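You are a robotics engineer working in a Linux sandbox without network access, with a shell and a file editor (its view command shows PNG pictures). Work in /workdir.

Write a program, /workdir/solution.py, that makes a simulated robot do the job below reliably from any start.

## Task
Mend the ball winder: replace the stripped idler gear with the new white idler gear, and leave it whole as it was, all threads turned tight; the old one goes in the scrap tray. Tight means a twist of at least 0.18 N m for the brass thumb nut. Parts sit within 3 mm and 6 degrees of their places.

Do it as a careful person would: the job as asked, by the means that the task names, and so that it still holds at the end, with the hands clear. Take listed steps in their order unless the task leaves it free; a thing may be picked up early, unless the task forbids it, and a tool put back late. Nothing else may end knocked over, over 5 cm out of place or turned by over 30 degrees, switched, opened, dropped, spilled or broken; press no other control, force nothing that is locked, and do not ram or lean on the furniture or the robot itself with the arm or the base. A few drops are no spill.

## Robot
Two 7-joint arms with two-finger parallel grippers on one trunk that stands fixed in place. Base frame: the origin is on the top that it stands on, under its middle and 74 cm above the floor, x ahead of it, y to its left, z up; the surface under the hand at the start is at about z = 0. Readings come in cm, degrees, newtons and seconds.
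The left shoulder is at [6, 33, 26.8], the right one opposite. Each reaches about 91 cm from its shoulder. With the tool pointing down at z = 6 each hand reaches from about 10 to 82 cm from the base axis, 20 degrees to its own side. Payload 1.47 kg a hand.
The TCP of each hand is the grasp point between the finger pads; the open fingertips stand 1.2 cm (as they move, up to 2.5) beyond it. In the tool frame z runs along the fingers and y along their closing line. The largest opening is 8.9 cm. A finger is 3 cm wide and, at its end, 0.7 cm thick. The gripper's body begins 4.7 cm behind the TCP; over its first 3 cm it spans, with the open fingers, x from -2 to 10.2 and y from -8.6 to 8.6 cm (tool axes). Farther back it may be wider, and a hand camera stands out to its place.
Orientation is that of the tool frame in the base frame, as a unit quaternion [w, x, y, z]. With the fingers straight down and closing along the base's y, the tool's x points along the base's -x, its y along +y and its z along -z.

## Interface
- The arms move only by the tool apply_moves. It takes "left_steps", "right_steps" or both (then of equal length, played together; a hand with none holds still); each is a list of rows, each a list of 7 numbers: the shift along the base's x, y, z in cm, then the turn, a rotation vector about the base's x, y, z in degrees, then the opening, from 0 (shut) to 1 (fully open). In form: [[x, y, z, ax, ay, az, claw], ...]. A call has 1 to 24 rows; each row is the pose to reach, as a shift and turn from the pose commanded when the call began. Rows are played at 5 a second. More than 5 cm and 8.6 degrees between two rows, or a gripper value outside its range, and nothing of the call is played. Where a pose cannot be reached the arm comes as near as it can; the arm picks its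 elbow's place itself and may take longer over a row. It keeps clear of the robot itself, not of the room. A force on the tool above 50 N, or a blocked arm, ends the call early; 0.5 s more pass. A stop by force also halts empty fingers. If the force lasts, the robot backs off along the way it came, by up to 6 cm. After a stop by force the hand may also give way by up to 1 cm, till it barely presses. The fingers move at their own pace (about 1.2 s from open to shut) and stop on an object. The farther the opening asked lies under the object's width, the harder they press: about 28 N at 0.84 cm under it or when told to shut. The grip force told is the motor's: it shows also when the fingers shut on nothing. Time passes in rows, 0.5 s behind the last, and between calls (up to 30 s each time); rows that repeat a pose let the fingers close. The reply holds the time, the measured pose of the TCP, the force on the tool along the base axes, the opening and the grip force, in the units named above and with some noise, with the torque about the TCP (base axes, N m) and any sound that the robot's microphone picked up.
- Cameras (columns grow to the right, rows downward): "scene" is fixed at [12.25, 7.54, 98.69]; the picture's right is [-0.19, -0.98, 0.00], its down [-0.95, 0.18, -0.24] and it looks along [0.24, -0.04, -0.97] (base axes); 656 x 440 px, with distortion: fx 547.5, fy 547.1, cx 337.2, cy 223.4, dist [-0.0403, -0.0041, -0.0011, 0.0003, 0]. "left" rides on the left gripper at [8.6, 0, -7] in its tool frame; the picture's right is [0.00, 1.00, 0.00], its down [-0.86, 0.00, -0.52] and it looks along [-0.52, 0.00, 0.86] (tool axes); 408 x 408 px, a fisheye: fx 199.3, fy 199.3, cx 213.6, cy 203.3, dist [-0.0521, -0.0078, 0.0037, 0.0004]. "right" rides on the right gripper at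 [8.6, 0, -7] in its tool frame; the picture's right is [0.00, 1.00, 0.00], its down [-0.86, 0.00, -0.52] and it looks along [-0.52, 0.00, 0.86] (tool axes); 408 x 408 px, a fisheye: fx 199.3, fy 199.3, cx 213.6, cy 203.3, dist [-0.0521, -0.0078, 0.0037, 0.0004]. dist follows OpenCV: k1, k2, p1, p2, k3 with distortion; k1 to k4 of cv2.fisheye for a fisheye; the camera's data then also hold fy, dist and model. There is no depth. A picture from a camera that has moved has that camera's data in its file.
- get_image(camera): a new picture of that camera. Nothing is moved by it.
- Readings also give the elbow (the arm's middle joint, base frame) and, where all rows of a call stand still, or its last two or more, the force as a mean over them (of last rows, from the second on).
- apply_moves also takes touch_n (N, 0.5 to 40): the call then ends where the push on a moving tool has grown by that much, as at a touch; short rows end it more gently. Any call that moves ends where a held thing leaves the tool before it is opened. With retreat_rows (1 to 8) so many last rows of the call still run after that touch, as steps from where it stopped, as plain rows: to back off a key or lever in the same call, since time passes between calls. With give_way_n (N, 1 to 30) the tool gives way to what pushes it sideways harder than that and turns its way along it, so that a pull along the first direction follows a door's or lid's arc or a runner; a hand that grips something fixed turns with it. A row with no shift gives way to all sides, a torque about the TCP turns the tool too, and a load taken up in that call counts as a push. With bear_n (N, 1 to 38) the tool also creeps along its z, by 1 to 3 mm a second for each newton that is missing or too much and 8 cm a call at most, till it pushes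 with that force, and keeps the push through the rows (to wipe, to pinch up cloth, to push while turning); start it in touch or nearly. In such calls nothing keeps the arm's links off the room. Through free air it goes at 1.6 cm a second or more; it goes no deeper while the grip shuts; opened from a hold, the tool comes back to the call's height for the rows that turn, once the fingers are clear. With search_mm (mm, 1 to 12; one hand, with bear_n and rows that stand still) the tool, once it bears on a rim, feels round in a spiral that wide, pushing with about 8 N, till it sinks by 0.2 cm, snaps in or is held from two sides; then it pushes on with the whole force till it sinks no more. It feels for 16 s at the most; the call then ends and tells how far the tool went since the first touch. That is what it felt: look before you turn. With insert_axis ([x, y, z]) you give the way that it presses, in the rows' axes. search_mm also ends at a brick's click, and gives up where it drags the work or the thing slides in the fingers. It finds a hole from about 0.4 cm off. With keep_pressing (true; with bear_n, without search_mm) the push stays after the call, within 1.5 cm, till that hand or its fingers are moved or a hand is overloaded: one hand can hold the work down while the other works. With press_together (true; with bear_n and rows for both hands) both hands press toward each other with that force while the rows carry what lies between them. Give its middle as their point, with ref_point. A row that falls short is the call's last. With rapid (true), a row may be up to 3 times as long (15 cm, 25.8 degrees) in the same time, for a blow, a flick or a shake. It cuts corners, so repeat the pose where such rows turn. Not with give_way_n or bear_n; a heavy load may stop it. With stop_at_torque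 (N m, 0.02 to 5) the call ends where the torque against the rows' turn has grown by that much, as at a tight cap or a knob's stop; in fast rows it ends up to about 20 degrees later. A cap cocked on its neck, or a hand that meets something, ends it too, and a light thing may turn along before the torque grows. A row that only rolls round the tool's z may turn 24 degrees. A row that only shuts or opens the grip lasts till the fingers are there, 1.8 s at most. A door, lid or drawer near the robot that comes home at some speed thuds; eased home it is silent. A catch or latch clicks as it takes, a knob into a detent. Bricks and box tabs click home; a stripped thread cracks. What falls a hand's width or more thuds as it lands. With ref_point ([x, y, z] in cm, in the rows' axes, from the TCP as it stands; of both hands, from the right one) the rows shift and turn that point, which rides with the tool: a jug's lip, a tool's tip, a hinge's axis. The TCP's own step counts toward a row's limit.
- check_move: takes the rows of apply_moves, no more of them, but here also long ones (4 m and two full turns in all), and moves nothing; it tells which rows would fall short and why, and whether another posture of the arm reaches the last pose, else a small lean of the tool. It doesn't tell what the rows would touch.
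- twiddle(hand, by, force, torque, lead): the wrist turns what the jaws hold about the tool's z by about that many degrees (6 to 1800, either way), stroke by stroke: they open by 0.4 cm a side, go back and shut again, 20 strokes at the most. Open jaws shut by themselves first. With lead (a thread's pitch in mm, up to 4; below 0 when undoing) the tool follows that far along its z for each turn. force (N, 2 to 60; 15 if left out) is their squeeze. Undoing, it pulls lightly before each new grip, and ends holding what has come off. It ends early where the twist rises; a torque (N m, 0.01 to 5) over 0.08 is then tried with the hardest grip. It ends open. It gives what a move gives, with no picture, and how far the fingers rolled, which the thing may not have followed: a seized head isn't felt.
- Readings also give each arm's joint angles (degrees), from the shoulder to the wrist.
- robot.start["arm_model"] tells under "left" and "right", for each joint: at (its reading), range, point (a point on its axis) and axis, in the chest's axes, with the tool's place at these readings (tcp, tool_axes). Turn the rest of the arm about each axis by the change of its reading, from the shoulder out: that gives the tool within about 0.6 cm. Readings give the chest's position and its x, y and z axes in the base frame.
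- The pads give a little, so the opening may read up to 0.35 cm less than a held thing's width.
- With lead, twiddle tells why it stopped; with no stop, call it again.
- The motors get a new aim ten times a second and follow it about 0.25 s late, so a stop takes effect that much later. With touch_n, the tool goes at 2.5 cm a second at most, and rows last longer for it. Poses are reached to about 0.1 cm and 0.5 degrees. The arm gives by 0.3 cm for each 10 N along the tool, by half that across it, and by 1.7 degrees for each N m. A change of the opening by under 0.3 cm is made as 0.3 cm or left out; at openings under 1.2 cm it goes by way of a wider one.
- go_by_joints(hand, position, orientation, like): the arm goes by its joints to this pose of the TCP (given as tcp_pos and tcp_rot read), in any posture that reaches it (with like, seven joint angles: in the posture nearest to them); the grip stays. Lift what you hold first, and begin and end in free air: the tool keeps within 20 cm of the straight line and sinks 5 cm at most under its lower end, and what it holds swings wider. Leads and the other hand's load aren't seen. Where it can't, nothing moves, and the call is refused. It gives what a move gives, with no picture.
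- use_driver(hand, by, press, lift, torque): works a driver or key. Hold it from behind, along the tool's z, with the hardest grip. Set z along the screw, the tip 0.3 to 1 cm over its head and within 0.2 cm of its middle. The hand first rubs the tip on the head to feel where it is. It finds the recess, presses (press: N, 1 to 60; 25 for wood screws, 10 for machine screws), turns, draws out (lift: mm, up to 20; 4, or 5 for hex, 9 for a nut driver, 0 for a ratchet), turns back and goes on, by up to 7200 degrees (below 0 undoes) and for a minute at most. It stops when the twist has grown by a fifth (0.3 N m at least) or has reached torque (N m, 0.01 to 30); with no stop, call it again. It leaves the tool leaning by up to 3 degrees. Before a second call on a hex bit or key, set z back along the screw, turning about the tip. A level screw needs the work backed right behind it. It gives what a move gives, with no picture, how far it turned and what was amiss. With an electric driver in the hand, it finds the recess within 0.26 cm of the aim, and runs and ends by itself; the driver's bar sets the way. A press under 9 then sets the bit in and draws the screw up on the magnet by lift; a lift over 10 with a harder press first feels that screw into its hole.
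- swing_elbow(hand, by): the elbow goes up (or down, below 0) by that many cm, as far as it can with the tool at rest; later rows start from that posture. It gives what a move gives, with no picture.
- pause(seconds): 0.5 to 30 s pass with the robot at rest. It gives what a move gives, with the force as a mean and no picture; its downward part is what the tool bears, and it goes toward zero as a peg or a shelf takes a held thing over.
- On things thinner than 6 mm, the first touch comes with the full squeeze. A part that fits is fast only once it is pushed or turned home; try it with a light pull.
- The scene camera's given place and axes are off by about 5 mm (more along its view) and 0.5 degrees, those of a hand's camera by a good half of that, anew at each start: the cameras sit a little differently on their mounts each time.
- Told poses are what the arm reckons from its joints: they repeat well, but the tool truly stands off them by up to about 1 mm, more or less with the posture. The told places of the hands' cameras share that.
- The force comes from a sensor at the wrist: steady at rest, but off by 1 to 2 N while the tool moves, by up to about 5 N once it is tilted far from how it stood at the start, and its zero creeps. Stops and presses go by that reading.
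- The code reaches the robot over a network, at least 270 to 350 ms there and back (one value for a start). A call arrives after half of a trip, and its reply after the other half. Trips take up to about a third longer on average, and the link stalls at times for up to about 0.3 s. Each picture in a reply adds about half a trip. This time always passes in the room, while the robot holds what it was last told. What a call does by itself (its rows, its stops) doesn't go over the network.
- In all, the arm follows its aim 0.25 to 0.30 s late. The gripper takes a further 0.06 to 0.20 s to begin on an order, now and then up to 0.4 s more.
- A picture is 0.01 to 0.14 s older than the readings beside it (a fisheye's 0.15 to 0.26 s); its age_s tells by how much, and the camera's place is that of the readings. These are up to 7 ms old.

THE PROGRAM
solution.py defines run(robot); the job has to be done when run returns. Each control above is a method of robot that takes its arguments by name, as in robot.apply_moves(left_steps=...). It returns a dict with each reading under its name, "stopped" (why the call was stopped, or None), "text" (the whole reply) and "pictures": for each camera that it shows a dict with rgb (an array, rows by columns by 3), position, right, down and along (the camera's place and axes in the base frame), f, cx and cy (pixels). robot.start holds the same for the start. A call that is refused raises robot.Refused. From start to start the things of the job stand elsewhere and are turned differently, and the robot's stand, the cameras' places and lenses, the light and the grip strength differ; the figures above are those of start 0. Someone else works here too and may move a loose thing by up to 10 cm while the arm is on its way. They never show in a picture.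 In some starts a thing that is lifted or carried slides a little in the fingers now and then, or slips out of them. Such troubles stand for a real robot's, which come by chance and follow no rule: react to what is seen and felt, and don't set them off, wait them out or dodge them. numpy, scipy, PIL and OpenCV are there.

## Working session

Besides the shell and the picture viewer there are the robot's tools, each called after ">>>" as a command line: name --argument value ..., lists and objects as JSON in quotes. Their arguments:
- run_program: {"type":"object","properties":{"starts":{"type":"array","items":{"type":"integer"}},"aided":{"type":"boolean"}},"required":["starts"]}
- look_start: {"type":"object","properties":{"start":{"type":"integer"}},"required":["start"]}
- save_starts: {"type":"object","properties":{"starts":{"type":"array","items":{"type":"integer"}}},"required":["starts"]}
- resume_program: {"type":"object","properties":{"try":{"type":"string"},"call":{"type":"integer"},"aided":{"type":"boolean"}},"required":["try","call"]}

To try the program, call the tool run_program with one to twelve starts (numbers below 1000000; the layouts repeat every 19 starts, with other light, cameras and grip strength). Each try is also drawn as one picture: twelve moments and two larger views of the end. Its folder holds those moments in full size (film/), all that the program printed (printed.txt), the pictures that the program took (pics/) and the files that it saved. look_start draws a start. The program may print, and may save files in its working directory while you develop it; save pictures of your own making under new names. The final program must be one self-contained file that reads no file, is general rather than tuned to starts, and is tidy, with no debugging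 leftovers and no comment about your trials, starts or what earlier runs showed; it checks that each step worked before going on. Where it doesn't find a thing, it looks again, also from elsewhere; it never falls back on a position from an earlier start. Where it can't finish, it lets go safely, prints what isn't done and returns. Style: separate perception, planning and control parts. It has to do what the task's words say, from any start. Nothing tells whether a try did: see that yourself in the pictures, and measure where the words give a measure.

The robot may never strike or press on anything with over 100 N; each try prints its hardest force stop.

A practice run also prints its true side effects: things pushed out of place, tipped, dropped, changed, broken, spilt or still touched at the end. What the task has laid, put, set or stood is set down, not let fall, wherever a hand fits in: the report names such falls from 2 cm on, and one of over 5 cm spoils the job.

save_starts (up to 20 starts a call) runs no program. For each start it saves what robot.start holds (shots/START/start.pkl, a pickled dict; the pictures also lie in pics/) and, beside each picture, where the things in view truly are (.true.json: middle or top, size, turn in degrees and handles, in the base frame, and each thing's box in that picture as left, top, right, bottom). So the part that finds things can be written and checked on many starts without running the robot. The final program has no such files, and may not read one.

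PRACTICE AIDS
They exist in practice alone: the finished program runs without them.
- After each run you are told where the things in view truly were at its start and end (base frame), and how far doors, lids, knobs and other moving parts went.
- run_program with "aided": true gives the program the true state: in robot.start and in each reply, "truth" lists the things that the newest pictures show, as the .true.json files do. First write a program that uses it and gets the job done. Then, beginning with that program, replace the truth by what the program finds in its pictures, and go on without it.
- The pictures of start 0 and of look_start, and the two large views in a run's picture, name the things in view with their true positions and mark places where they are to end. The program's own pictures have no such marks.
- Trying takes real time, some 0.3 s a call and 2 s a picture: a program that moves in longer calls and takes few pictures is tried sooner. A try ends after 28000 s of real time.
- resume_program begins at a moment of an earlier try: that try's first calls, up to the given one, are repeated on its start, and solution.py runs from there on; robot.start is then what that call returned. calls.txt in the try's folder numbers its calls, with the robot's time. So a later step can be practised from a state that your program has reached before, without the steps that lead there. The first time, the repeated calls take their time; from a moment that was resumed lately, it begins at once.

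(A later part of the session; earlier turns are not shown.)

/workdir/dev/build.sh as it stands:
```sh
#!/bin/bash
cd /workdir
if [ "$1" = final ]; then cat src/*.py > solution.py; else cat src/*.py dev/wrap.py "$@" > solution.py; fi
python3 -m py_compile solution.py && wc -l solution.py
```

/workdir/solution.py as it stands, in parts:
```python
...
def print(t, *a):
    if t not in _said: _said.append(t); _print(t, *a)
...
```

```bash
cd /workdir && cat src/32_fallen.py src/35_scene.py
```

```text
# ----------------------------------------------------------------------------
# Perception: things that have fallen and may lie any way up
# ----------------------------------------------------------------------------

class ColourVolume:
    """How much each spot round a centre shows a colour that no other thing accounts for."""

    def __init__(self, colour, views, others, centre, radius, cell):
        self.colour, self.cell = colour, cell
        self.corner = at_height(centre, 0) - (radius, radius, 0)
        shape = (round(2 * radius / cell), round(2 * radius / cell), round(11 / cell))
        points = self.corner + cell * np.indices(shape).reshape(3, -1).T
        alike = [Body((solid,), body.pose) for body in others for solid in body.solids
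                 if solid.colour == colour or {solid.colour, colour} <= PALE]
        total, weight = np.zeros(len(points)), np.zeros(len(points))
        self.pictures = []
        for view in views:
            telling = 1 - view.mask([*alike, view.hand])
            shown = shade(view.image, view.board_colour, colour)
            self.pictures.append((view, (telling * (shown - 0.4)).astype(np.float32)))
            pixels = view.project(points)
            seen = view.sees(points, others) * sample(telling, pixels)
            total += seen * sample(shown, pixels)
            weight += seen
        self.values = ((total + 0.1) / (weight + 0.5)).reshape(shape)

    def overlap(self, body):
        """How much more colour than lack of it lies within the body's outline."""
        return sum(float(np.vdot(view.mask([body], 0), picture)) for view, picture in self.pictures[-3:])

    def at(self, points):
        return map_coordinates(self.values, np.moveaxis(points - self.corner, -1, 0) / self.cell, order=1)

    def peaks(self, size):
        """The middles of the patches of about that size, with how clearly each stands out."""
        blur = size / 4 / self.cell
        response = gaussian_filter(self.values, blur) - 0.7 * gaussian_filter(self.values, (3 * blur, 3 * blur, blur))
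        tops = np.argwhere((response == maximum_filter(response, round(6 * blur))) & (response > 0.18))
        inside = (tops[:, :2] > 0).all(axis=1) & (tops + 1 < response.shape).all(axis=1)
        return [(self.corner + self.cell * top, response[tuple(top)]) for top in tops[inside]]


def attitudes(thing):
    """Rotations spread over the ways in which the thing may have come to lie."""
    if thing.solids is COVER:
        return [thing.pose.upright(turn).R @ rotation([0, pitch, 0]) @ rotation([roll, 0, 0])
                for turn in span(40, 8) for pitch in span(10, 10) for roll in span(90, 30)]
    found = []
    for tilt in range(0, 181, 30):
        count = max(1, round(12 * math.sin(math.radians(tilt))))
        found += [about_z(360 * k / count) @ rotation([0, tilt, 0]) @ about_z(spin)
                  for k in range(count) for spin in range(0, thing.period or 1, 24)]
    return found


def drift_into(volume, body, centre, starts):
    """Lets the body wander from each attitude into the colour near a centre, once turning and once not."""
    random = np.random.default_rng(0)
    cloud = body.cloud()
    middle = cloud.mean(axis=0)
    cloud = cloud[random.permutation(len(cloud))[:120]] - middle
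    lever = np.linalg.norm(cloud, axis=1).max()
    turns, agility = np.concatenate([starts, starts]), np.repeat([0, 15 / lever], len(starts))[:, None]
    places, scores = np.tile(centre, (len(turns), 1)), np.full(len(turns), -1.0)
    for step in np.geomspace(0.2 * lever, 0.02 * lever, 70):
        new_places = places + random.normal(0, step, places.shape)
        new_turns = rotation(random.normal(0, step, places.shape) * agility) @ turns
        new_scores = volume.at(new_places[:, None] + cloud @ new_turns.transpose(0, 2, 1)).mean(axis=1)
        better = new_scores > scores
        places[better], turns[better], scores[better] = new_places[better], new_turns[better], new_scores[better]
    return [Pose(place - turn @ middle, turn) for place, turn in zip(places, turns)]


def likely_poses(thing, volume, centre, count=40):
    """The poses near a centre, each unlike the others, in which the thing's outline covers its colour best."""
    body = coloured(thing.shape, thing.colour)
    poses = drift_into(volume, body, centre, attitudes(thing))
    axes, alike = [0, 2] if thing.period else [2], 0.9 / np.ptp(body.cloud(), axis=0).max()
    chosen = []
    for pose in sorted(poses, key=lambda pose: -volume.overlap(body.at(pose))):
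        if len(chosen) < count and all(np.abs(pose.R - other.R)[:, axes].max() > alike for other in chosen):
            chosen.append(pose)
    return chosen


def fit_fallen(part, poses, views, others, floor):
    """Fits the part's edges from each of the poses and gives the pose that the pictures bear out best."""
    waist = Pose(part.waist * UP)

    def refined(pose, *rounds):
        spread = [0.5, 0.5, 0.5, 15, 15, 15 if part.period else 0]
        for reaches in rounds:
            pose = fit_edges([part.shape.at(pose)], views, others, spread, pose.R, reaches=reaches)
        return pose

    def squared(pose):
        """The fit with the part flat on its foot, its side or its head, whichever is nearest."""
        axis, tilt = pose.R[:, 2], math.radians(90 * round(pose.tilt / 90))
        turn = shortest_turn(axis, math.sin(tilt) * unit(at_height(axis, 0)) + math.cos(tilt) * UP)
        pose = Pose(pose(waist.p), turn @ pose.R) @ waist.inverse()
        pose = align([part.shape.at(pose)], views, others, [span(0.8, 0.2)] * 2 + [span(0.4, 0.2)] + [[0]] * 3)
        return fit_edges([part.shape.at(pose)], views, others, [0.5, 0.5, 0.5, 0, 0, 15])

    def worth(pose):
        body = part.shape.at(pose)
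        share, count = edge_match([body], views, others)
        corners = body.corners()
        sunk = np.max(floor(corners) - corners[:, 2])
        colour = colour_match([body], views, others)
        return max(share - 0.4, 0.1 * share) * count * (0.3 + colour) * ramp(sunk, 0.8, 0.2)

    rough = [refined(pose, (6, 4, 3)) for pose in poses]
    best = sorted((refined(pose, (6, 4, 3)) for pose in rough[:3] + sorted(rough[3:], key=worth)[-6:]), key=worth)[-5:]
    if not part.period:
        best += [pose @ waist @ Pose(R=rotation([180, 0, 0])) @ waist.inverse() for pose in best[-2:]]
    flat = [squared(pose) for pose in best[3:] if abs(wrap(pose.tilt, 90)) < 20]
    return max(flat + [refined(pose, (4, 3, 2), (2, 2, 1.5)) for pose in best], key=worth)


# ----------------------------------------------------------------------------
# Perception: what stands where
# ----------------------------------------------------------------------------

GOOD_EDGES = 0.6
SURE_EDGES = 0.72
GOOD_COLOUR = 0.35
WINDER_EDGES = 0.46


class Scene:
    """The things of the job and where the pictures put them."""

    def __init__(self):
        self.board = Thing("board", BOARD, 180)
        self.base = Thing("winder", BASE, 360)
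        self.tray = Thing("scrap tray", TRAY, 180)
        self.parts = winder_parts()
        self.cone, self.crank, *self.nuts, self.cover, self.old_gear, self.new_gear = self.parts

    def things(self, *without):
        things = (self.base, self.tray, *self.parts)
        return [thing for thing in things if thing.pose is not None and thing not in without]

    def bodies(self, *without):
        return [thing.body for thing in self.things(*without) if not thing.lost]

    def winder(self):
        return [self.base, *(part for part in self.parts if part.seated)]

    def loose_parts(self, *without):
        return self.things(self.tray, *self.winder(), *without)

    def seat_of(self, part):
        return self.base.pose @ part.seat

    def on_pins(self, part):
        """Whether a part stands over its seat."""
        return part.pose.tilt < 10 and norm((part.pose.p - self.seat_of(part).p)[:2]) < 0.6

    def put_winder(self, pose):
        self.base.pose = pose
        for part in self.winder()[1:]:
            part.pose = self.seat_of(part)

    def on_board(self, points, margin=0.0):
        if self.board.pose is None:
            return np.ones(points.shape[:-1], bool)
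        local = np.abs(self.board.pose.inverse()(points)[..., :2])
        return np.all(local < BOARD[0].box()[1, :2] - margin, axis=-1)

    def behind_board(self, point):
        return self.board.pose.inverse()(point)[1] - BOARD[0].y1

    def floor(self, points, margin=0.5):
        """The height of the board or of the table under the points."""
        return np.where(self.on_board(points, margin), BOARD_TOP, 0.0)

    def in_tray(self, part):
        return bool(np.all(np.abs(self.tray.pose.inverse()(part.pose.p)[:2]) < (4.4, 2.9)))

    def search_spots(self, thing):
        """Where to look for a thing: where it was last, and then along the board's middle and its near edge."""
        last, board = (thing.pose or self.base.pose).p, self.board.pose
        return [last, *(spot for y in (0, -14) for spot in nearest_first(board @ Pose([0, y, 0]), 26, 0, 26, last))]

    def judge_light(self, view):
        """Takes the colour of the lit, bare board as the measure for all other colours."""
        if self.board.pose is None:
            return
        x, y = np.meshgrid(span(42, 1.5), span(15, 1.5))
        points = self.board.pose(np.c_[x.ravel(), y.ravel(), np.zeros(x.size)])
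        colours = sample(view.image, view.project(points[view.sees(points, self.bodies())]))
        if len(colours) > 40:
            order = np.argsort(colours.sum(axis=1))
            view.board_colour = np.median(colours[order[len(order) * 4 // 10:len(order) * 8 // 10]], axis=0)

    # The winder and the board

    def rough_winder(self, pose):
        """The winder at a pose, without the crank's arm, which may point anywhere."""
        return [Body(BASE, pose), *(Body(part.solids[:1] if part is self.crank else part.solids, pose @ part.seat)
                                    for part in self.winder()[1:])]

    def find_winder(self, views):
        """Finds the winder roughly: anywhere at first, and later near where it stood."""
        if self.board.pose is None:
            start, yaws, radius = Pose([35, 0, BOARD_TOP]), span(180, 6), 65
        else:
            start, yaws, radius = self.base.pose, span(42, 3), 18

        def score(pose):
            bodies = [body for body in self.rough_winder(pose) if body.solids not in (COVER, self.old_gear.solids)]
            return colour_match(bodies, views, [])

        best = max(proposals(self.base, start, yaws, views, [], radius, self.on_board, 0.6), key=score, default=None)
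        if best is None or score(best) < 0.48:
            return False
        self.put_winder(best)
        return True

    def survey(self, views):
        """Measures the winder, and the camera's place on its mount, in views from several sides."""
        others = self.bodies(*self.winder())
        pose = calibrate(self.rough_winder(self.base.pose), views, others)
        if edge_match(self.rough_winder(pose), views, others)[0] < 0.5:
            return False
        self.put_winder(pose)
        return True

    def measure_board(self, views):
        """Finds the board under the winder; its y points away from the robot."""
        pose = align([Body(BOARD, self.base.pose)], views, self.bodies(),
                     [span(12, 0.4), span(9, 0.3), [0], [0], [0], [0]])
        self.board.pose = pose.upright(0 if pose.R[0, 1] > 0 else 180)

    def measure_crank(self, views):
        """Notes which way the crank points."""
        crank, others = self.crank, self.bodies(self.crank)
        pose = max((crank.pose.upright(turn) for turn in range(0, 360, 6)),
                   key=lambda turned: colour_match([Body(CRANK[1:2], turned)], views, others))
        pose = align([Body(CRANK, pose)], views, others, [[0]] * 5 + [span(12, 1.5)])
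        pose = fit_edges([Body(CRANK, pose)], views, others, [0.05, 0.05, 0, 0, 0, 3])
        crank.seat = crank.seat.upright(pose.yaw - crank.pose.yaw)
        self.put_winder(self.base.pose)

    def follow_winder(self, view, *without):
        """Measures the winder anew, as it creeps a little under the work."""
        bodies = [thing.body for thing in self.winder() if thing not in without]
        others = self.bodies(*(thing for thing in self.winder() if thing not in without))

        def crept(limit):
            start = align(bodies, [view], others, [span(limit, limit / 6)] * 2 + [[0]] * 3 + [span(4 * limit, limit)])
            fitted = fit_edges(moved_together(bodies, start), [view], others, [0.3, 0.3, 0, 0, 0, 1])
            return edge_match(moved_together(bodies, fitted), [view], others)[0] - 0.04 * limit, fitted

        share, pose = max(crept(0.3), crept(1.5), key=lambda found: found[0])
        if share > WINDER_EDGES:
            self.put_winder(pose)
        return share > WINDER_EDGES

    def sits_home(self, part, view):
        """Whether the picture shows the part on its seat and down at its height."""
        body, others = part.body, self.bodies(part)
        pose = align([body], [view], others, [[0], [0], np.arange(-0.3, 2.5, 0.1), [0], [0], [0]], doubt=0.1)
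        pose = fit_edges([body.at(pose)], [view], others, [0.02, 0.02, 0.4, 0, 0, part.yaw_spread])
        return abs(pose.p[2] - part.pose.p[2]) < 0.3 and edge_match([body.at(pose)], [view], others)[0] > WINDER_EDGES

    # Loose things that stand upright

    def rating(self, body, views, others, enough=GOOD_EDGES):
        """How well the pictures show the body; 0 if it is not there."""
        edges, count = edge_match([body], views, others)
        colour = colour_match([body], views, others)
        if count < 30 * len(views) - 15:
            return 0.0
        sure = np.interp(count, [30, 40, 350], [1, SURE_EDGES, GOOD_EDGES])
        needed = np.interp(colour, [0, GOOD_COLOUR, 0.8], [sure, enough, enough - 0.06])
        return edges * min(1.0, 0.5 + colour) if edges > needed else 0.0

    def settle(self, thing, pose, view, enough=GOOD_EDGES):
        """Fits the standing thing near a pose. Gives the pose and its rating."""
        body, others, turn = thing.shape.at(pose), self.bodies(thing), thing.yaw_spread
        turns = span(1.5 * turn, turn / 4) if turn else [0]
        pose = align([body], [view], others, [span(0.8, 0.1)] * 2 + [[0]] * 3 + [turns], doubt=0.03)
        pose = fit_edges([body.at(pose)], [view], others, [0.3, 0.3, 0, 0, 0, turn])
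        return pose, self.rating(body.at(pose), [view], others, enough)

    def confirm(self, thing, view):
        pose, rating = self.settle(thing, thing.pose, view)
        if rating:
            thing.pose = pose
        return bool(rating)

    def search(self, thing, view, centre, radius, enough=GOOD_EDGES):
        """Looks for the thing standing on the board within a radius."""
        start = Pose(at_height(centre, BOARD_TOP), about_z(thing.pose.yaw if thing.pose else 0))
        yaws = span(thing.period / 2, 1.5 * thing.yaw_spread) if thing.period else [0]
        found = [self.settle(thing, pose, view, enough)
                 for pose in proposals(thing, start, yaws, [view], self.bodies(thing), radius, self.on_board)]
        pose, rating = max(found, key=lambda candidate: candidate[1], default=(None, 0))
        if rating:
            thing.pose, thing.lost = pose, False
        return bool(rating)

    def track(self, thing, view):
        """Measures a thing where it stood, or nearby, as someone may have moved it."""
        return self.confirm(thing, view) or self.search(thing, view, thing.pose.p, 13)

    def track_all(self, view, *without):
        """Keeps up with the loose things that the view shows well, and notes those that are gone."""
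        for thing in self.things(*without, *self.winder()):
            near = norm(thing.pose.p - view.camera.p) < 30
            if near and not thing.lost and view.sees(thing.body.cloud(), self.bodies(thing), clearly=True).mean() > 0.7:
                if not self.settle(thing, thing.pose, view, 0.5)[1] and not self.search(thing, view, thing.pose.p, 12):
                    thing.lost = colour_match([thing.body], [view], self.bodies(thing)) < 0.15

    def measure_tray(self, view):
        """Measures the tray and the stripped gear that should be in it."""
        self.tray.lost = not self.track(self.tray, view)
        self.old_gear.lost = not self.confirm(self.old_gear, view)

    def pose_in_hand(self, part, view):
        """The pose of a held part, which may have slid or turned between the fingers."""
        body, axes, turn = part.body, downward(view.hand.pose.facing), part.yaw_spread
        turns = span(turn, turn / 4) if turn else [0]

        def slid(limit):
            start = align([body], [view], [], [[0], [0], span(limit, 0.1), [0], span(6, 3), turns], axes, doubt=0.1)
            fitted = fit_edges([body.at(start)], [view], [], [0.04, 0.04, 0.4, 0, 2, turn], axes)
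            return edge_match([body.at(fitted)], [view], [])[0] - 0.06 * limit, fitted

        pose = max(slid(1.2), slid(max(1.2, part.hold / 2)), key=lambda found: found[0])[1]
        if part is not self.cover and Pose(R=part.pose.R.T @ pose.R).tilt < 4:
            pose = fit_edges([body.at(Pose(pose.p, part.pose.R))], [view], [], [0.02, 0.02, 0.4, 0, 0, turn], axes)
        return pose

    # Parts that have fallen

    def patches(self, part, views, centre):
        """Places round a centre that show the part's colour, the likeliest first."""
        volume = ColourVolume(part.colour, views, self.bodies(part), centre, 24, 0.6)
        peaks = [(point, strength - 0.012 * norm((point - part.pose.p)[:2]))
                 for point, strength in volume.peaks(min(part.width, 3.5)) if self.behind_board(point) < -1]
        return [point for point, _ in sorted(peaks, key=lambda peak: -peak[1])]

    def locate(self, part, patch, wide_views, near_views):
        """Fits the part, whichever way up it lies, to a patch of its colour."""
        others, radius = self.bodies(part), 20 if part is self.cover else 8
        volume = ColourVolume(part.colour, wide_views + near_views, others, patch, radius, radius / 32)
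        pose = fit_fallen(part, likely_poses(part, volume, patch), near_views, others, self.floor)
        if not self.rating(part.shape.at(pose), near_views, others):
            return False
        if pose.tilt < 8 and abs(pose.p[2] - BOARD_TOP) < 0.3:
            pose = pose.upright().level_with(BOARD_TOP)
        part.pose, part.lost = pose, False
        return True
```

```bash
cd /workdir && grep -ho "heard: [a-z ,]*" runs/026_start*/log.txt | sort | uniq -c; dev/build.sh final && python3 - <<'E'
import ast, collections
src=open('/workdir/solution.py').read(); t=ast.parse(src)
uses=collections.Counter()
for n in ast.walk(t):
    if isinstance(n,ast.Name) and isinstance(n.ctx,ast.Load): uses[n.id]+=1
    if isinstance(n,ast.Attribute) and isinstance(n.ctx,ast.Load): uses[n.attr]+=1
defs=set()
for n in ast.walk(t):
    if isinstance(n,(ast.FunctionDef,ast.ClassDef)): defs.add(n.name)
    if isinstance(n,ast.Name) and isinstance(n.ctx,ast.Store): defs.add(n.id)
    if isinstance(n,ast.Attribute) and isinstance(n.ctx,ast.Store): defs.add(n.attr)
    if isinstance(n,(ast.Import,ast.ImportFrom)): defs|={a.asname or a.name for a in n.names}
print('unused:',sorted(d for d in defs if not uses[d] and not d.startswith('_')))
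for f in ast.walk(t):
    if isinstance(f,ast.FunctionDef):
        loads={n.id for n in ast.walk(f) if isinstance(n,ast.Name) and isinstance(n.ctx,ast.Load)}
        stores={n.id for n in ast.walk(f) if isinstance(n,ast.Name) and isinstance(n.ctx,ast.Store)}
        args={a.arg for a in f.args.args}-{'self'}
        bad=(stores|args)-loads-{'_'}
        if bad: print(f.name,bad)
E
grep -n -i -E "open\(|truth|pickle|debug|start [0-9]|trial[s ]" solution.py; tail -5 solution.py
```

```text
     25 heard: pop
     25 heard: snap
2227 solution.py
unused: []
1742:        for trial in range(4):
1757:            if self.feel_to(grasp.tool, pace=0.5, force=4.0) and (self.sees_between_fingers(part) or trial > 1):
        hand.rest()


def run(robot):
    Repair(robot).run()
```

```bash
cd /workdir && grep -c "heard: pop" runs/026_start*/log.txt | grep -v ":2"; grep -c "heard: snap" runs/026_start*/log.txt | grep -v ":2"; cp solution.py tmp/solution_final1.py
```

```text
runs/026_start47/log.txt:3
runs/026_start47/log.txt:3
```

>>> run_program --starts '[52,53,54,55,56,57,58,59,60,61,62,63]'

```text
start 52: the program ran to its end; ended at 878 s after 446 calls; force stops 0; side effects: none; picture: runs/028_start52/film.png
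truly, at the start (base frame, cm): drive gear middle [35.5, -23.8, 4.2], turned -90.0 degrees; cone pinion middle [35.5, -32.2, 4.2], turned -90.0 degrees; white idler gear middle [44.3, -25.9, 2.0], turned 136.0 degrees; gear cover middle [35.5, -28.0, 4.6], turned -90.0 degrees; brass thumb nut middle [35.5, -17.8, 6.2], turned -90.0 degrees; brass thumb nut middle [35.5, -38.2, 6.2], turned -90.0 degrees; winder crank middle [34.1, -23.8, 8.1], turned -90.0 degrees; winding cone middle [35.5, -32.2, 10.1], turned -90.0 degrees; stripped idler gear middle [35.5, -29.0, 3.7], turned -90.0 degrees; scrap tray top [44.5, -58.0, 1.3], turned -90.0 degrees; ball winder base middle [35.5, -28.0, 4.0], turned -90.0 degrees; brown project board middle [38.5, -28.0, 0.5], turned -90.0 degrees; winder leaflet middle [67.8, -21.1, 13.3], turned -91.0 degrees; scrap tray middle [44.5, -58.0, 1.9], turned -90.0 degrees
truly, at the end (base frame, cm): drive gear middle [35.5, -23.8, 4.2], turned -90.0 degrees; cone pinion middle [35.5, -32.2, 4.2], turned -90.0 degrees; white idler gear middle [35.4, -29.1, 3.7], turned 135.0 degrees; gear cover middle [35.4, -28.0, 4.6], turned -90.0 degrees; brass thumb nut middle [35.5, -17.8, 6.2], turned 79.0 degrees; brass thumb nut middle [35.5, -38.2, 6.2], turned 91.0 degrees; winder crank middle [34.1, -23.8, 8.1], turned -90.0 degrees; winding cone middle [35.5, -32.2, 10.1], turned -90.0 degrees; stripped idler gear middle [44.5, -58.2, 2.4], turned -90.0 degrees; scrap tray top [44.5, -58.0, 1.3], turned -90.0 degrees; scrap tray middle [44.5, -58.0, 1.9], turned -90.0 degrees; yellow jumper middle [36.2, 33.6, 2.8], its own corners (two of the hem, then the upper outer ends) [[45.9, 32.3, 1.0], [27.7, 24.6, 0.8], [31.6, 32.0, 0.8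], [35.7, 39.0, 0.9]], the middle of its top edge [37.7, 26.8, 0.6], 20% lying open; canvas basket middle [36.0, 33.4, 3.5], turned -90.0 degrees; ball winder base middle [35.5, -28.0, 4.0], turned -90.0 degrees; brown project board middle [38.5, -28.0, 0.5], turned -90.0 degrees
The winder is mended.

start 53: the program ran to its end; ended at 894 s after 446 calls; force stops 0; side effects: none; picture: runs/028_start53/film.png
truly, at the start (base frame, cm): drive gear middle [35.5, -28.8, 4.2], turned -90.0 degrees; cone pinion middle [35.5, -37.2, 4.2], turned -90.0 degrees; white idler gear middle [42.2, -50.2, 2.0], turned -11.0 degrees; gear cover middle [35.5, -33.0, 4.6], turned -90.0 degrees; brass thumb nut middle [35.5, -22.8, 6.2], turned -90.0 degrees; brass thumb nut middle [35.5, -43.2, 6.2], turned -90.0 degrees; winder crank middle [34.1, -28.8, 8.1], turned -90.0 degrees; winding cone middle [35.5, -37.2, 10.1], turned -90.0 degrees; stripped idler gear middle [35.5, -34.0, 3.7], turned -90.0 degrees; scrap tray top [37.1, -59.2, 1.3], turned 170.0 degrees; scrap tray middle [37.1, -59.2, 1.9], turned 170.0 degrees; ball winder base middle [35.5, -33.0, 4.0], turned -90.0 degrees; brown project board middle [38.5, -33.0, 0.5], turned -90.0 degrees; winder leaflet middle [67.5, -33.0, 13.3], turned -90.0 degrees
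truly, at the end (base frame, cm): drive gear middle [35.5, -28.8, 4.2], turned -90.0 degrees; cone pinion middle [35.5, -37.2, 4.2], turned -90.0 degrees; white idler gear middle [35.5, -34.0, 3.7], turned -12.0 degrees; gear cover middle [35.5, -33.0, 4.6], turned -90.0 degrees; brass thumb nut middle [35.5, -22.8, 6.2], turned 76.0 degrees; brass thumb nut middle [35.5, -43.2, 6.2], turned 61.0 degrees; winder crank middle [34.1, -28.8, 8.1], turned -90.0 degrees; winding cone middle [35.5, -37.2, 10.1], turned -90.0 degrees; stripped idler gear middle [37.2, -59.2, 2.4], turned -90.0 degrees; scrap tray top [37.1, -59.2, 1.3], turned 170.0 degrees; scrap tray middle [37.1, -59.2, 1.9], turned 170.0 degrees; ball winder base middle [35.5, -33.0, 4.0], turned -90.0 degrees; yellow jumper middle [36.2, 28.6, 2.8], its own corners (two of the hem, then the upper outer ends) [[45.9, 27.3, 1.0], [27.7, 19.6, 0.8], [31.6, 27.0, 0.8], [35.7, 34.1, 0.9]], the middle of its top edge [37.7, 21.8, 0.6], 20% lying open; brown project board middle [38.6, -33.0, 0.5], turned -90.0 degrees; canvas basket middle [36.0, 28.4, 3.5], turned -90.0 degrees
The winder is mended.

start 54: the program ran to its end; ended at 927 s after 456 calls; force stops 0; side effects: none; picture: runs/028_start54/film.png
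truly, at the start (base frame, cm): drive gear middle [35.5, 16.2, 4.2], turned -90.0 degrees; cone pinion middle [35.5, 7.8, 4.2], turned -90.0 degrees; white idler gear middle [42.2, -4.5, 2.0], turned -36.0 degrees; gear cover middle [35.5, 12.0, 4.6], turned -90.0 degrees; brass thumb nut middle [35.5, 22.2, 6.2], turned -90.0 degrees; brass thumb nut middle [35.5, 1.8, 6.2], turned -90.0 degrees; winder crank middle [34.1, 16.2, 8.1], turned -90.0 degrees; winding cone middle [35.5, 7.8, 10.1], turned -90.0 degrees; stripped idler gear middle [35.5, 11.0, 3.7], turned -90.0 degrees; scrap tray top [44.5, -18.0, 1.3], turned -90.0 degrees; scrap tray middle [44.5, -18.0, 1.9], turned -90.0 degrees; ball winder base middle [35.5, 12.0, 4.0], turned -90.0 degrees; brown project board middle [38.5, 12.0, 0.5], turned -90.0 degrees; winder leaflet middle [67.9, 13.9, 13.3], turned -90.0 degrees
truly, at the end (base frame, cm): drive gear middle [35.5, 16.3, 4.2], turned -89.0 degrees; cone pinion middle [35.7, 7.9, 4.2], turned -89.0 degrees; white idler gear middle [35.6, 11.1, 3.7], turned -34.0 degrees; gear cover middle [35.5, 12.1, 4.6], turned -89.0 degrees; brass thumb nut middle [35.4, 22.3, 6.2], turned 94.0 degrees; brass thumb nut middle [35.7, 1.9, 6.2], turned 105.0 degrees; winder crank middle [34.1, 16.3, 8.1], turned -89.0 degrees; winding cone middle [35.6, 7.9, 10.1], turned -90.0 degrees; stripped idler gear middle [44.5, -17.9, 2.4], turned -90.0 degrees; scrap tray top [44.5, -18.0, 1.3], turned -90.0 degrees; yellow jumper middle [36.2, 73.6, 2.8], its own corners (two of the hem, then the upper outer ends) [[45.8, 72.3, 1.0], [27.7, 64.6, 0.8], [31.6, 72.0, 0.8], [35.7, 79.1, 0.9]], the middle of its top edge [37.6, 66.8, 0.6], 20% lying open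; canvas basket middle [36.0, 73.4, 3.5], turned -90.0 degrees
The winder is mended.

start 55: the program ran to its end; ended at 936 s after 467 calls; force stops 0; side effects: none; picture: runs/028_start55/film.png
truly, at the start (base frame, cm): drive gear middle [35.5, 16.2, 4.2], turned -90.0 degrees; cone pinion middle [35.5, 7.8, 4.2], turned -90.0 degrees; white idler gear middle [43.7, -8.6, 2.0], turned -96.0 degrees; gear cover middle [35.5, 12.0, 4.6], turned -90.0 degrees; brass thumb nut middle [35.5, 22.2, 6.2], turned -90.0 degrees; brass thumb nut middle [35.5, 1.8, 6.2], turned -90.0 degrees; winder crank middle [34.1, 16.2, 8.1], turned -90.0 degrees; winding cone middle [35.5, 7.8, 10.1], turned -90.0 degrees; stripped idler gear middle [35.5, 11.0, 3.7], turned -90.0 degrees; scrap tray top [44.5, -18.0, 1.3], turned -90.0 degrees; scrap tray middle [44.5, -18.0, 1.9], turned -90.0 degrees; ball winder base middle [35.5, 12.0, 4.0], turned -90.0 degrees; brown project board middle [38.5, 12.0, 0.5], turned -90.0 degrees; winder leaflet middle [67.5, 12.0, 13.3], turned -90.0 degrees
truly, at the end (base frame, cm): drive gear middle [35.4, 16.3, 4.2], turned -90.0 degrees; cone pinion middle [35.4, 7.9, 4.2], turned -90.0 degrees; white idler gear middle [35.4, 11.1, 3.7], turned -93.0 degrees; gear cover middle [35.3, 12.3, 4.6], turned -90.0 degrees; brass thumb nut middle [35.4, 22.4, 6.2], turned 81.0 degrees; brass thumb nut middle [35.4, 2.0, 6.2], turned 79.0 degrees; winder crank middle [34.0, 16.3, 8.1], turned -89.0 degrees; winding cone middle [35.4, 8.0, 10.1], turned -91.0 degrees; stripped idler gear middle [44.4, -17.7, 2.4], turned -90.0 degrees; scrap tray top [44.5, -18.0, 1.3], turned -90.0 degrees; yellow jumper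 middle [36.2, 73.6, 2.8], its own corners (two of the hem, then the upper outer ends) [[45.9, 72.3, 1.0], [27.7, 64.6, 0.8], [31.6, 72.0, 0.8], [35.7, 79.0, 0.9]], the middle of its top edge [37.7, 66.8, 0.6], 20% lying open; canvas basket middle [36.0, 73.4, 3.5], turned -90.0 degrees
The winder is mended.

start 56: the program ran to its end; ended at 957 s after 457 calls; force stops 0; side effects: none; picture: runs/028_start56/film.png
truly, at the start (base frame, cm): drive gear middle [30.5, 11.2, 4.2], turned -90.0 degrees; cone pinion middle [30.5, 2.8, 4.2], turned -90.0 degrees; white idler gear middle [39.3, 0.6, 2.0], turned 171.0 degrees; gear cover middle [30.5, 7.0, 4.6], turned -90.0 degrees; brass thumb nut middle [30.5, 17.2, 6.2], turned -90.0 degrees; brass thumb nut middle [30.5, -3.2, 6.2], turned -90.0 degrees; winder crank middle [29.1, 11.2, 8.1], turned -90.0 degrees; winding cone middle [30.5, 2.8, 10.1], turned -90.0 degrees; stripped idler gear middle [30.5, 6.0, 3.7], turned -90.0 degrees; scrap tray top [29.9, -19.4, 1.3], turned 165.0 degrees; winder leaflet middle [62.8, 8.2, 13.3], turned -90.0 degrees; scrap tray middle [29.9, -19.4, 1.9], turned 165.0 degrees; brown project board middle [33.5, 7.0, 0.5], turned -90.0 degrees; ball winder base middle [30.5, 7.0, 4.0], turned -90.0 degrees
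truly, at the end (base frame, cm): drive gear middle [30.4, 11.1, 4.2], turned -90.0 degrees; white idler gear middle [30.4, 6.0, 3.7], turned 81.0 degrees; gear cover middle [30.4, 7.0, 4.6], turned -90.0 degrees; brass thumb nut middle [30.5, 17.1, 6.2], turned 64.0 degrees; brass thumb nut middle [30.4, -3.3, 6.2], turned 87.0 degrees; winder crank middle [29.1, 11.1, 8.1], turned -90.0 degrees; winding cone middle [30.4, 2.7, 10.1], turned -90.0 degrees; stripped idler gear middle [29.9, -19.3, 2.4], turned -90.0 degrees; scrap tray top [29.9, -19.4, 1.3], turned 165.0 degrees; yellow jumper middle [31.2, 68.6, 2.8], its own corners (two of the hem, then the upper outer ends) [[40.8, 67.3, 1.0], [22.7, 59.6, 0.8], [26.6, 67.0, 0.8], [30.7, 74.1, 0.9]], the middle of its top edge [32.6, 61.8, 0.6], 20% lying open; canvas basket middle [31.0, 68.4, 3.5], turned -90.0 degrees
The winder is mended.

start 57: the program ran to its end; ended at 897 s after 449 calls; force stops 0; side effects: none; picture: runs/028_start57/film.png
truly, at the start (base frame, cm): drive gear middle [35.5, 16.2, 4.2], turned -90.0 degrees; cone pinion middle [35.5, 7.8, 4.2], turned -90.0 degrees; white idler gear middle [39.5, -5.3, 2.0], turned -89.0 degrees; gear cover middle [35.5, 12.0, 4.6], turned -90.0 degrees; brass thumb nut middle [35.5, 22.2, 6.2], turned -90.0 degrees; brass thumb nut middle [35.5, 1.8, 6.2], turned -90.0 degrees; winder crank middle [34.1, 16.2, 8.1], turned -90.0 degrees; winding cone middle [35.5, 7.8, 10.1], turned -90.0 degrees; stripped idler gear middle [35.5, 11.0, 3.7], turned -90.0 degrees; scrap tray top [44.5, -18.0, 1.3], turned -90.0 degrees; ball winder base middle [35.5, 12.0, 4.0], turned -90.0 degrees; scrap tray middle [44.5, -18.0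, 1.9], turned -90.0 degrees; brown project board middle [38.5, 12.0, 0.5], turned -90.0 degrees; winder leaflet middle [67.5, 12.0, 13.3], turned -90.0 degrees
truly, at the end (base frame, cm): drive gear middle [35.4, 16.2, 4.2], turned -89.0 degrees; cone pinion middle [35.5, 7.8, 4.2], turned -89.0 degrees; white idler gear middle [35.4, 11.0, 3.7], turned -89.0 degrees; gear cover middle [35.4, 12.0, 4.6], turned -89.0 degrees; brass thumb nut middle [35.6, 1.8, 6.2], turned 80.0 degrees; winder crank middle [34.0, 16.2, 8.1], turned -89.0 degrees; winding cone middle [35.5, 7.8, 10.1], turned -90.0 degrees; stripped idler gear middle [44.5, -18.0, 2.4], turned -90.0 degrees; scrap tray top [44.5, -18.0, 1.3], turned -90.0 degrees; yellow jumper middle [36.2, 73.6, 2.8], its own corners (two of the hem, then the upper outer ends) [[45.8, 72.3, 1.0], [27.7, 64.6, 0.8], [31.6, 72.0, 0.8], [35.7, 79.1, 0.9]], the middle of its top edge [37.6, 66.8, 0.6], 20% lying open; canvas basket middle [36.0, 73.4, 3.5], turned -90.0 degrees
The winder is mended.

start 58: the program ran to its end; ended at 1291 s after 555 calls; force stops 0; side effects: none; picture: runs/028_start58/film.png
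truly, at the start (base frame, cm): drive gear middle [35.5, -23.8, 4.2], turned -90.0 degrees; cone pinion middle [35.5, -32.2, 4.2], turned -90.0 degrees; white idler gear middle [39.5, -48.2, 2.0], turned 156.0 degrees; gear cover middle [35.5, -28.0, 4.6], turned -90.0 degrees; brass thumb nut middle [35.5, -17.8, 6.2], turned -90.0 degrees; brass thumb nut middle [35.5, -38.2, 6.2], turned -90.0 degrees; winder crank middle [34.1, -23.8, 8.1], turned -90.0 degrees; winding cone middle [35.5, -32.2, 10.1], turned -90.0 degrees; stripped idler gear middle [35.5, -29.0, 3.7], turned -90.0 degrees; scrap tray top [44.5, -58.0, 1.3], turned -90.0 degrees; scrap tray middle [44.5, -58.0, 1.9], turned -90.0 degrees; winder leaflet middle [67.5, -28.0, 13.3], turned -90.0 degrees; ball winder base middle [35.5, -28.0, 4.0], turned -90.0 degrees; brown project board middle [38.5, -28.0, 0.5], turned -90.0 degrees
truly, at the end (base frame, cm): drive gear middle [38.4, -23.4, 4.2], turned -90.0 degrees; cone pinion middle [38.3, -31.8, 4.2], turned -90.0 degrees; white idler gear middle [38.3, -28.6, 3.7], turned 156.0 degrees; gear cover middle [46.4, -27.0, 1.7], turned -90.0 degrees; brass thumb nut middle [35.6, -11.7, 1.7], turned 54.0 degrees; brass thumb nut middle [42.5, -42.7, 1.7], turned 83.0 degrees; winder crank middle [25.1, -24.0, 3.3], turned -90.0 degrees; winding cone middle [25.5, -42.0, 5.3], turned -90.0 degrees; stripped idler gear middle [44.5, -58.2, 2.4], turned -90.0 degrees; scrap tray top [44.5, -58.0, 1.3], turned -90.0 degrees; scrap tray middle [44.5, -58.0, 1.9], turned -90.0 degrees; yellow jumper middle [36.2, 33.6, 2.8], its own corners (two of the hem, then the upper outer ends) [[45.9, 32.3, 1.0], [27.7, 24.6, 0.8], [31.6, 32.0, 0.8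], [35.7, 39.0, 0.9]], the middle of its top edge [37.7, 26.8, 0.6], 20% lying open; canvas basket middle [36.0, 33.4, 3.5], turned -90.0 degrees; ball winder base middle [38.3, -27.6, 4.0], turned -90.0 degrees; brown project board middle [38.5, -27.9, 0.5], turned -90.0 degrees
While scrapping the stripped gear: the winder is not where it stood
While scrapping the stripped gear: the winder does not look as it should
While fitting the cover: the fingers cannot get at the cover where it lay
While fitting the cover: the fingers cannot get at the cover where it lay
While fitting the cover: the fingers cannot get at the cover where it lay
While fitting the cover: the fingers cannot get at the cover where it lay
While fitting the cover: the fingers cannot get at the cover where it lay
While fitting the cover: the fingers cannot get at the cover where it lay
While fitting the cover: the fingers cannot get at the cover where it lay
While fitting the cover: the fingers cannot get at the cover where it lay
While fitting the cover: the fingers cannot get at the cover where it lay
While fitting the cover: the fingers cannot get at the cover where it lay
While fitting the cover: the fingers cannot get at the cover where it lay
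While fitting the cover: the fingers cannot get at the cover where it lay
Not done: fitting the cover; fitting the nut by the crank; fitting the nut by the cone; fitting the crank; fitting the cone; checking the scrap tray

start 59: the program ran to its end; ended at 1342 s after 622 calls; force stops 0; side effects: none; picture: runs/028_start59/film.png
truly, at the start (base frame, cm): drive gear middle [35.5, 16.2, 4.2], turned -90.0 degrees; cone pinion middle [35.5, 7.8, 4.2], turned -90.0 degrees; white idler gear middle [36.9, -9.0, 2.0], turned 178.0 degrees; gear cover middle [35.5, 12.0, 4.6], turned -90.0 degrees; brass thumb nut middle [35.5, 22.2, 6.2], turned -90.0 degrees; brass thumb nut middle [35.5, 1.8, 6.2], turned -90.0 degrees; winder crank middle [34.1, 16.2, 8.1], turned -90.0 degrees; winding cone middle [35.5, 7.8, 10.1], turned -90.0 degrees; stripped idler gear middle [35.5, 11.0, 3.7], turned -90.0 degrees; scrap tray top [44.5, -18.0, 1.3], turned -90.0 degrees; scrap tray middle [44.5, -18.0, 1.9], turned -90.0 degrees; ball winder base middle [35.5, 12.0, 4.0], turned -90.0 degrees; brown project board middle [38.5, 12.0, 0.5], turned -90.0 degrees; winder leaflet middle [67.5, 12.0, 13.3], turned -90.0 degrees
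truly, at the end (base frame, cm): drive gear middle [35.5, 16.2, 4.2], turned -90.0 degrees; cone pinion middle [35.5, 7.8, 4.2], turned -90.0 degrees; white idler gear middle [35.4, 11.0, 3.7], turned 170.0 degrees; gear cover middle [35.4, 12.1, 4.6], turned -90.0 degrees; brass thumb nut middle [35.5, 22.2, 6.2], turned 95.0 degrees; brass thumb nut middle [35.5, 1.8, 6.2], turned 88.0 degrees; winder crank middle [34.1, 16.1, 8.1], turned -89.0 degrees; winding cone middle [35.4, 7.8, 10.2], turned -57.0 degrees; stripped idler gear middle [44.5, -17.9, 2.4], turned -91.0 degrees; scrap tray top [44.5, -18.0, 1.3], turned -90.0 degrees; yellow jumper middle [36.2, 73.6, 2.8], its own corners (two of the hem, then the upper outer ends) [[45.8, 72.3, 1.0], [27.7, 64.6, 0.8], [31.6, 72.0, 0.8], [35.7, 79.1, 0.9]], the middle of its top edge [37.6, 66.8, 0.6], 20% lying open; canvas basket middle [36.0, 73.4, 3.5], turned -90.0 degrees
While taking off the cover: the cover slipped out of the fingers
While fitting the cover: the cover slipped out of the fingers
While fitting the cone: the cone is not where it stood
The winder is mended.

start 60: the program ran to its end; ended at 924 s after 456 calls; force stops 0; side effects: none; picture: runs/028_start60/film.png
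truly, at the start (base frame, cm): drive gear middle [35.5, -18.8, 4.2], turned -90.0 degrees; cone pinion middle [35.5, -27.2, 4.2], turned -90.0 degrees; white idler gear middle [45.3, -29.1, 2.0], turned 121.0 degrees; gear cover middle [35.5, -23.0, 4.6], turned -90.0 degrees; brass thumb nut middle [35.5, -12.8, 6.2], turned -90.0 degrees; brass thumb nut middle [35.5, -33.2, 6.2], turned -90.0 degrees; winder crank middle [34.1, -18.8, 8.1], turned -90.0 degrees; winding cone middle [35.5, -27.2, 10.1], turned -90.0 degrees; stripped idler gear middle [35.5, -24.0, 3.7], turned -90.0 degrees; scrap tray top [40.8, -46.0, 1.3], turned 176.0 degrees; scrap tray middle [40.8, -46.0, 1.9], turned 176.0 degrees; ball winder base middle [35.5, -23.0, 4.0], turned -90.0 degrees; brown project board middle [38.5, -23.0, 0.5], turned -90.0 degrees; winder leaflet middle [68.4, -25.4, 13.3], turned -90.0 degrees
truly, at the end (base frame, cm): drive gear middle [35.3, -18.9, 4.2], turned -89.0 degrees; cone pinion middle [35.4, -27.3, 4.2], turned -89.0 degrees; white idler gear middle [35.4, -24.1, 3.7], turned 122.0 degrees; gear cover middle [35.3, -23.0, 4.6], turned -89.0 degrees; brass thumb nut middle [35.2, -12.9, 6.2], turned 89.0 degrees; brass thumb nut middle [35.4, -33.3, 6.2], turned 96.0 degrees; winder crank middle [33.9, -18.9, 8.1], turned -89.0 degrees; winding cone middle [35.3, -27.3, 10.2], turned -91.0 degrees; stripped idler gear middle [41.0, -46.2, 2.4], turned -90.0 degrees; scrap tray top [40.8, -46.0, 1.3], turned 176.0 degrees; yellow jumper middle [36.2, 38.6, 2.8], its own corners (two of the hem, then the upper outer ends) [[45.9, 37.3, 1.0], [27.7, 29.6, 0.8], [31.6, 37.0, 0.8], [35.7, 44.1, 0.9]], the middle of its top edge [37.7, 31.8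, 0.6], 20% lying open; scrap tray middle [40.8, -46.0, 1.9], turned 176.0 degrees; canvas basket middle [36.0, 38.4, 3.5], turned -90.0 degrees; ball winder base middle [35.3, -23.1, 4.0], turned -89.0 degrees
The winder is mended.

start 61: the program ran to its end; ended at 872 s after 443 calls; force stops 0; side effects: none; picture: runs/028_start61/film.png
truly, at the start (base frame, cm): drive gear middle [35.5, -23.8, 4.2], turned -90.0 degrees; cone pinion middle [35.5, -32.2, 4.2], turned -90.0 degrees; white idler gear middle [42.4, -43.6, 2.0], turned -24.0 degrees; gear cover middle [35.5, -28.0, 4.6], turned -90.0 degrees; brass thumb nut middle [35.5, -17.8, 6.2], turned -90.0 degrees; brass thumb nut middle [35.5, -38.2, 6.2], turned -90.0 degrees; winder crank middle [34.1, -23.8, 8.1], turned -90.0 degrees; winding cone middle [35.5, -32.2, 10.1], turned -90.0 degrees; stripped idler gear middle [35.5, -29.0, 3.7], turned -90.0 degrees; scrap tray top [44.5, -58.0, 1.3], turned -90.0 degrees; scrap tray middle [44.5, -58.0, 1.9], turned -90.0 degrees; ball winder base middle [35.5, -28.0, 4.0], turned -90.0 degrees; brown project board middle [38.5, -28.0, 0.5], turned -90.0 degrees; winder leaflet middle [67.5, -28.0, 13.3], turned -90.0 degrees
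truly, at the end (base frame, cm): drive gear middle [35.7, -23.7, 4.2], turned -90.0 degrees; cone pinion middle [35.7, -32.1, 4.2], turned -91.0 degrees; white idler gear middle [35.7, -28.9, 3.7], turned -24.0 degrees; gear cover middle [35.7, -27.9, 4.6], turned -91.0 degrees; brass thumb nut middle [35.8, -17.7, 6.2], turned 97.0 degrees; brass thumb nut middle [35.6, -38.1, 6.2], turned 94.0 degrees; winder crank middle [34.4, -23.7, 8.1], turned -91.0 degrees; winding cone middle [35.7, -32.1, 10.1], turned -90.0 degrees; stripped idler gear middle [44.5, -58.2, 2.4], turned -91.0 degrees; scrap tray top [44.5, -58.0, 1.3], turned -90.0 degrees; scrap tray middle [44.5, -58.0, 1.9], turned -90.0 degrees; yellow jumper middle [36.2, 33.6, 2.8], its own corners (two of the hem, then the upper outer ends) [[45.9, 32.3, 1.0], [27.7, 24.6, 0.8], [31.6, 32.0, 0.8], [35.7, 39.1, 0.9]], the middle of its top edge [37.7, 26.8, 0.6], 20% lying open; canvas basket middle [36.0, 33.4, 3.5], turned -90.0 degrees; ball winder base middle [35.7, -27.9, 4.0], turned -90.0 degrees; brown project board middle [38.5, -27.9, 0.5], turned -90.0 degrees
The winder is mended.

start 62: the program ran to its end; ended at 876 s after 451 calls; force stops 0; side effects: none; picture: runs/028_start62/film.png
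truly, at the start (base frame, cm): drive gear middle [35.5, 16.2, 4.2], turned -90.0 degrees; cone pinion middle [35.5, 7.8, 4.2], turned -90.0 degrees; white idler gear middle [45.3, 9.0, 2.0], turned -95.0 degrees; gear cover middle [35.5, 12.0, 4.6], turned -90.0 degrees; brass thumb nut middle [35.5, 22.2, 6.2], turned -90.0 degrees; brass thumb nut middle [35.5, 1.8, 6.2], turned -90.0 degrees; winder crank middle [34.1, 16.2, 8.1], turned -90.0 degrees; winding cone middle [35.5, 7.8, 10.1], turned -90.0 degrees; stripped idler gear middle [35.5, 11.0, 3.7], turned -90.0 degrees; scrap tray top [44.5, -18.0, 1.3], turned -90.0 degrees; scrap tray middle [44.5, -18.0, 1.9], turned -90.0 degrees; winder leaflet middle [68.0, 7.1, 13.3], turned -90.0 degrees; ball winder base middle [35.5, 12.0, 4.0], turned -90.0 degrees; brown project board middle [38.5, 12.0, 0.5], turned -90.0 degrees
truly, at the end (base frame, cm): drive gear middle [35.3, 16.3, 4.2], turned -90.0 degrees; cone pinion middle [35.4, 7.9, 4.2], turned -90.0 degrees; white idler gear middle [35.3, 11.1, 3.7], turned -92.0 degrees; gear cover middle [35.3, 12.1, 4.6], turned -90.0 degrees; brass thumb nut middle [35.3, 22.3, 6.2], turned 97.0 degrees; brass thumb nut middle [35.4, 1.9, 6.2], turned 75.0 degrees; winder crank middle [33.9, 16.3, 8.1], turned -90.0 degrees; winding cone middle [35.4, 7.9, 10.1], turned -90.0 degrees; stripped idler gear middle [44.6, -17.7, 2.4], turned -90.0 degrees; scrap tray top [44.5, -18.0, 1.3], turned -90.0 degrees; yellow jumper middle [36.2, 73.6, 2.8], its own corners (two of the hem, then the upper outer ends) [[45.8, 72.3, 1.0], [27.7, 64.6, 0.8], [31.6, 72.0, 0.8], [35.7, 79.1, 0.9]], the middle of its top edge [37.6, 66.8, 0.6], 20% lying open; canvas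 basket middle [36.0, 73.4, 3.5], turned -90.0 degrees
The winder is mended.

start 63: the program ran to its end; ended at 975 s after 484 calls; force stops 0; side effects: none; picture: runs/028_start63/film.png
truly, at the start (base frame, cm): drive gear middle [35.5, 16.2, 4.2], turned -90.0 degrees; cone pinion middle [35.5, 7.8, 4.2], turned -90.0 degrees; white idler gear middle [39.5, -8.0, 2.0], turned 179.0 degrees; gear cover middle [35.5, 12.0, 4.6], turned -90.0 degrees; brass thumb nut middle [35.5, 22.2, 6.2], turned -90.0 degrees; brass thumb nut middle [35.5, 1.8, 6.2], turned -90.0 degrees; winder crank middle [34.1, 16.2, 8.1], turned -90.0 degrees; winding cone middle [35.5, 7.8, 10.1], turned -90.0 degrees; stripped idler gear middle [35.5, 11.0, 3.7], turned -90.0 degrees; scrap tray top [44.5, -18.0, 1.3], turned -90.0 degrees; ball winder base middle [35.5, 12.0, 4.0], turned -90.0 degrees; scrap tray middle [44.5, -18.0, 1.9], turned -90.0 degrees; brown project board middle [38.5, 12.0, 0.5], turned -90.0 degrees; winder leaflet middle [67.9, 8.6, 13.3], turned -90.0 degrees
truly, at the end (base frame, cm): drive gear middle [35.3, 16.2, 4.2], turned -90.0 degrees; cone pinion middle [35.4, 7.8, 4.2], turned -90.0 degrees; white idler gear middle [35.3, 11.0, 3.7], turned -180.0 degrees; gear cover middle [35.3, 12.0, 4.6], turned -90.0 degrees; brass thumb nut middle [35.3, 22.1, 6.2], turned 94.0 degrees; brass thumb nut middle [35.4, 1.7, 6.2], turned 30.0 degrees; winder crank middle [33.9, 16.1, 8.1], turned -88.0 degrees; winding cone middle [35.4, 7.7, 10.1], turned -91.0 degrees; stripped idler gear middle [44.5, -17.7, 2.4], turned -90.0 degrees; scrap tray top [44.5, -18.0, 1.3], turned -90.0 degrees; yellow jumper middle [36.2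, 73.6, 2.8], its own corners (two of the hem, then the upper outer ends) [[45.8, 72.3, 1.0], [27.7, 64.6, 0.8], [31.6, 72.0, 0.8], [35.7, 79.1, 0.9]], the middle of its top edge [37.6, 66.8, 0.6], 20% lying open; canvas basket middle [36.0, 73.4, 3.5], turned -90.0 degrees
While taking off the nut by the cone: the nut by the cone slipped out of the fingers
The winder is mended.
```

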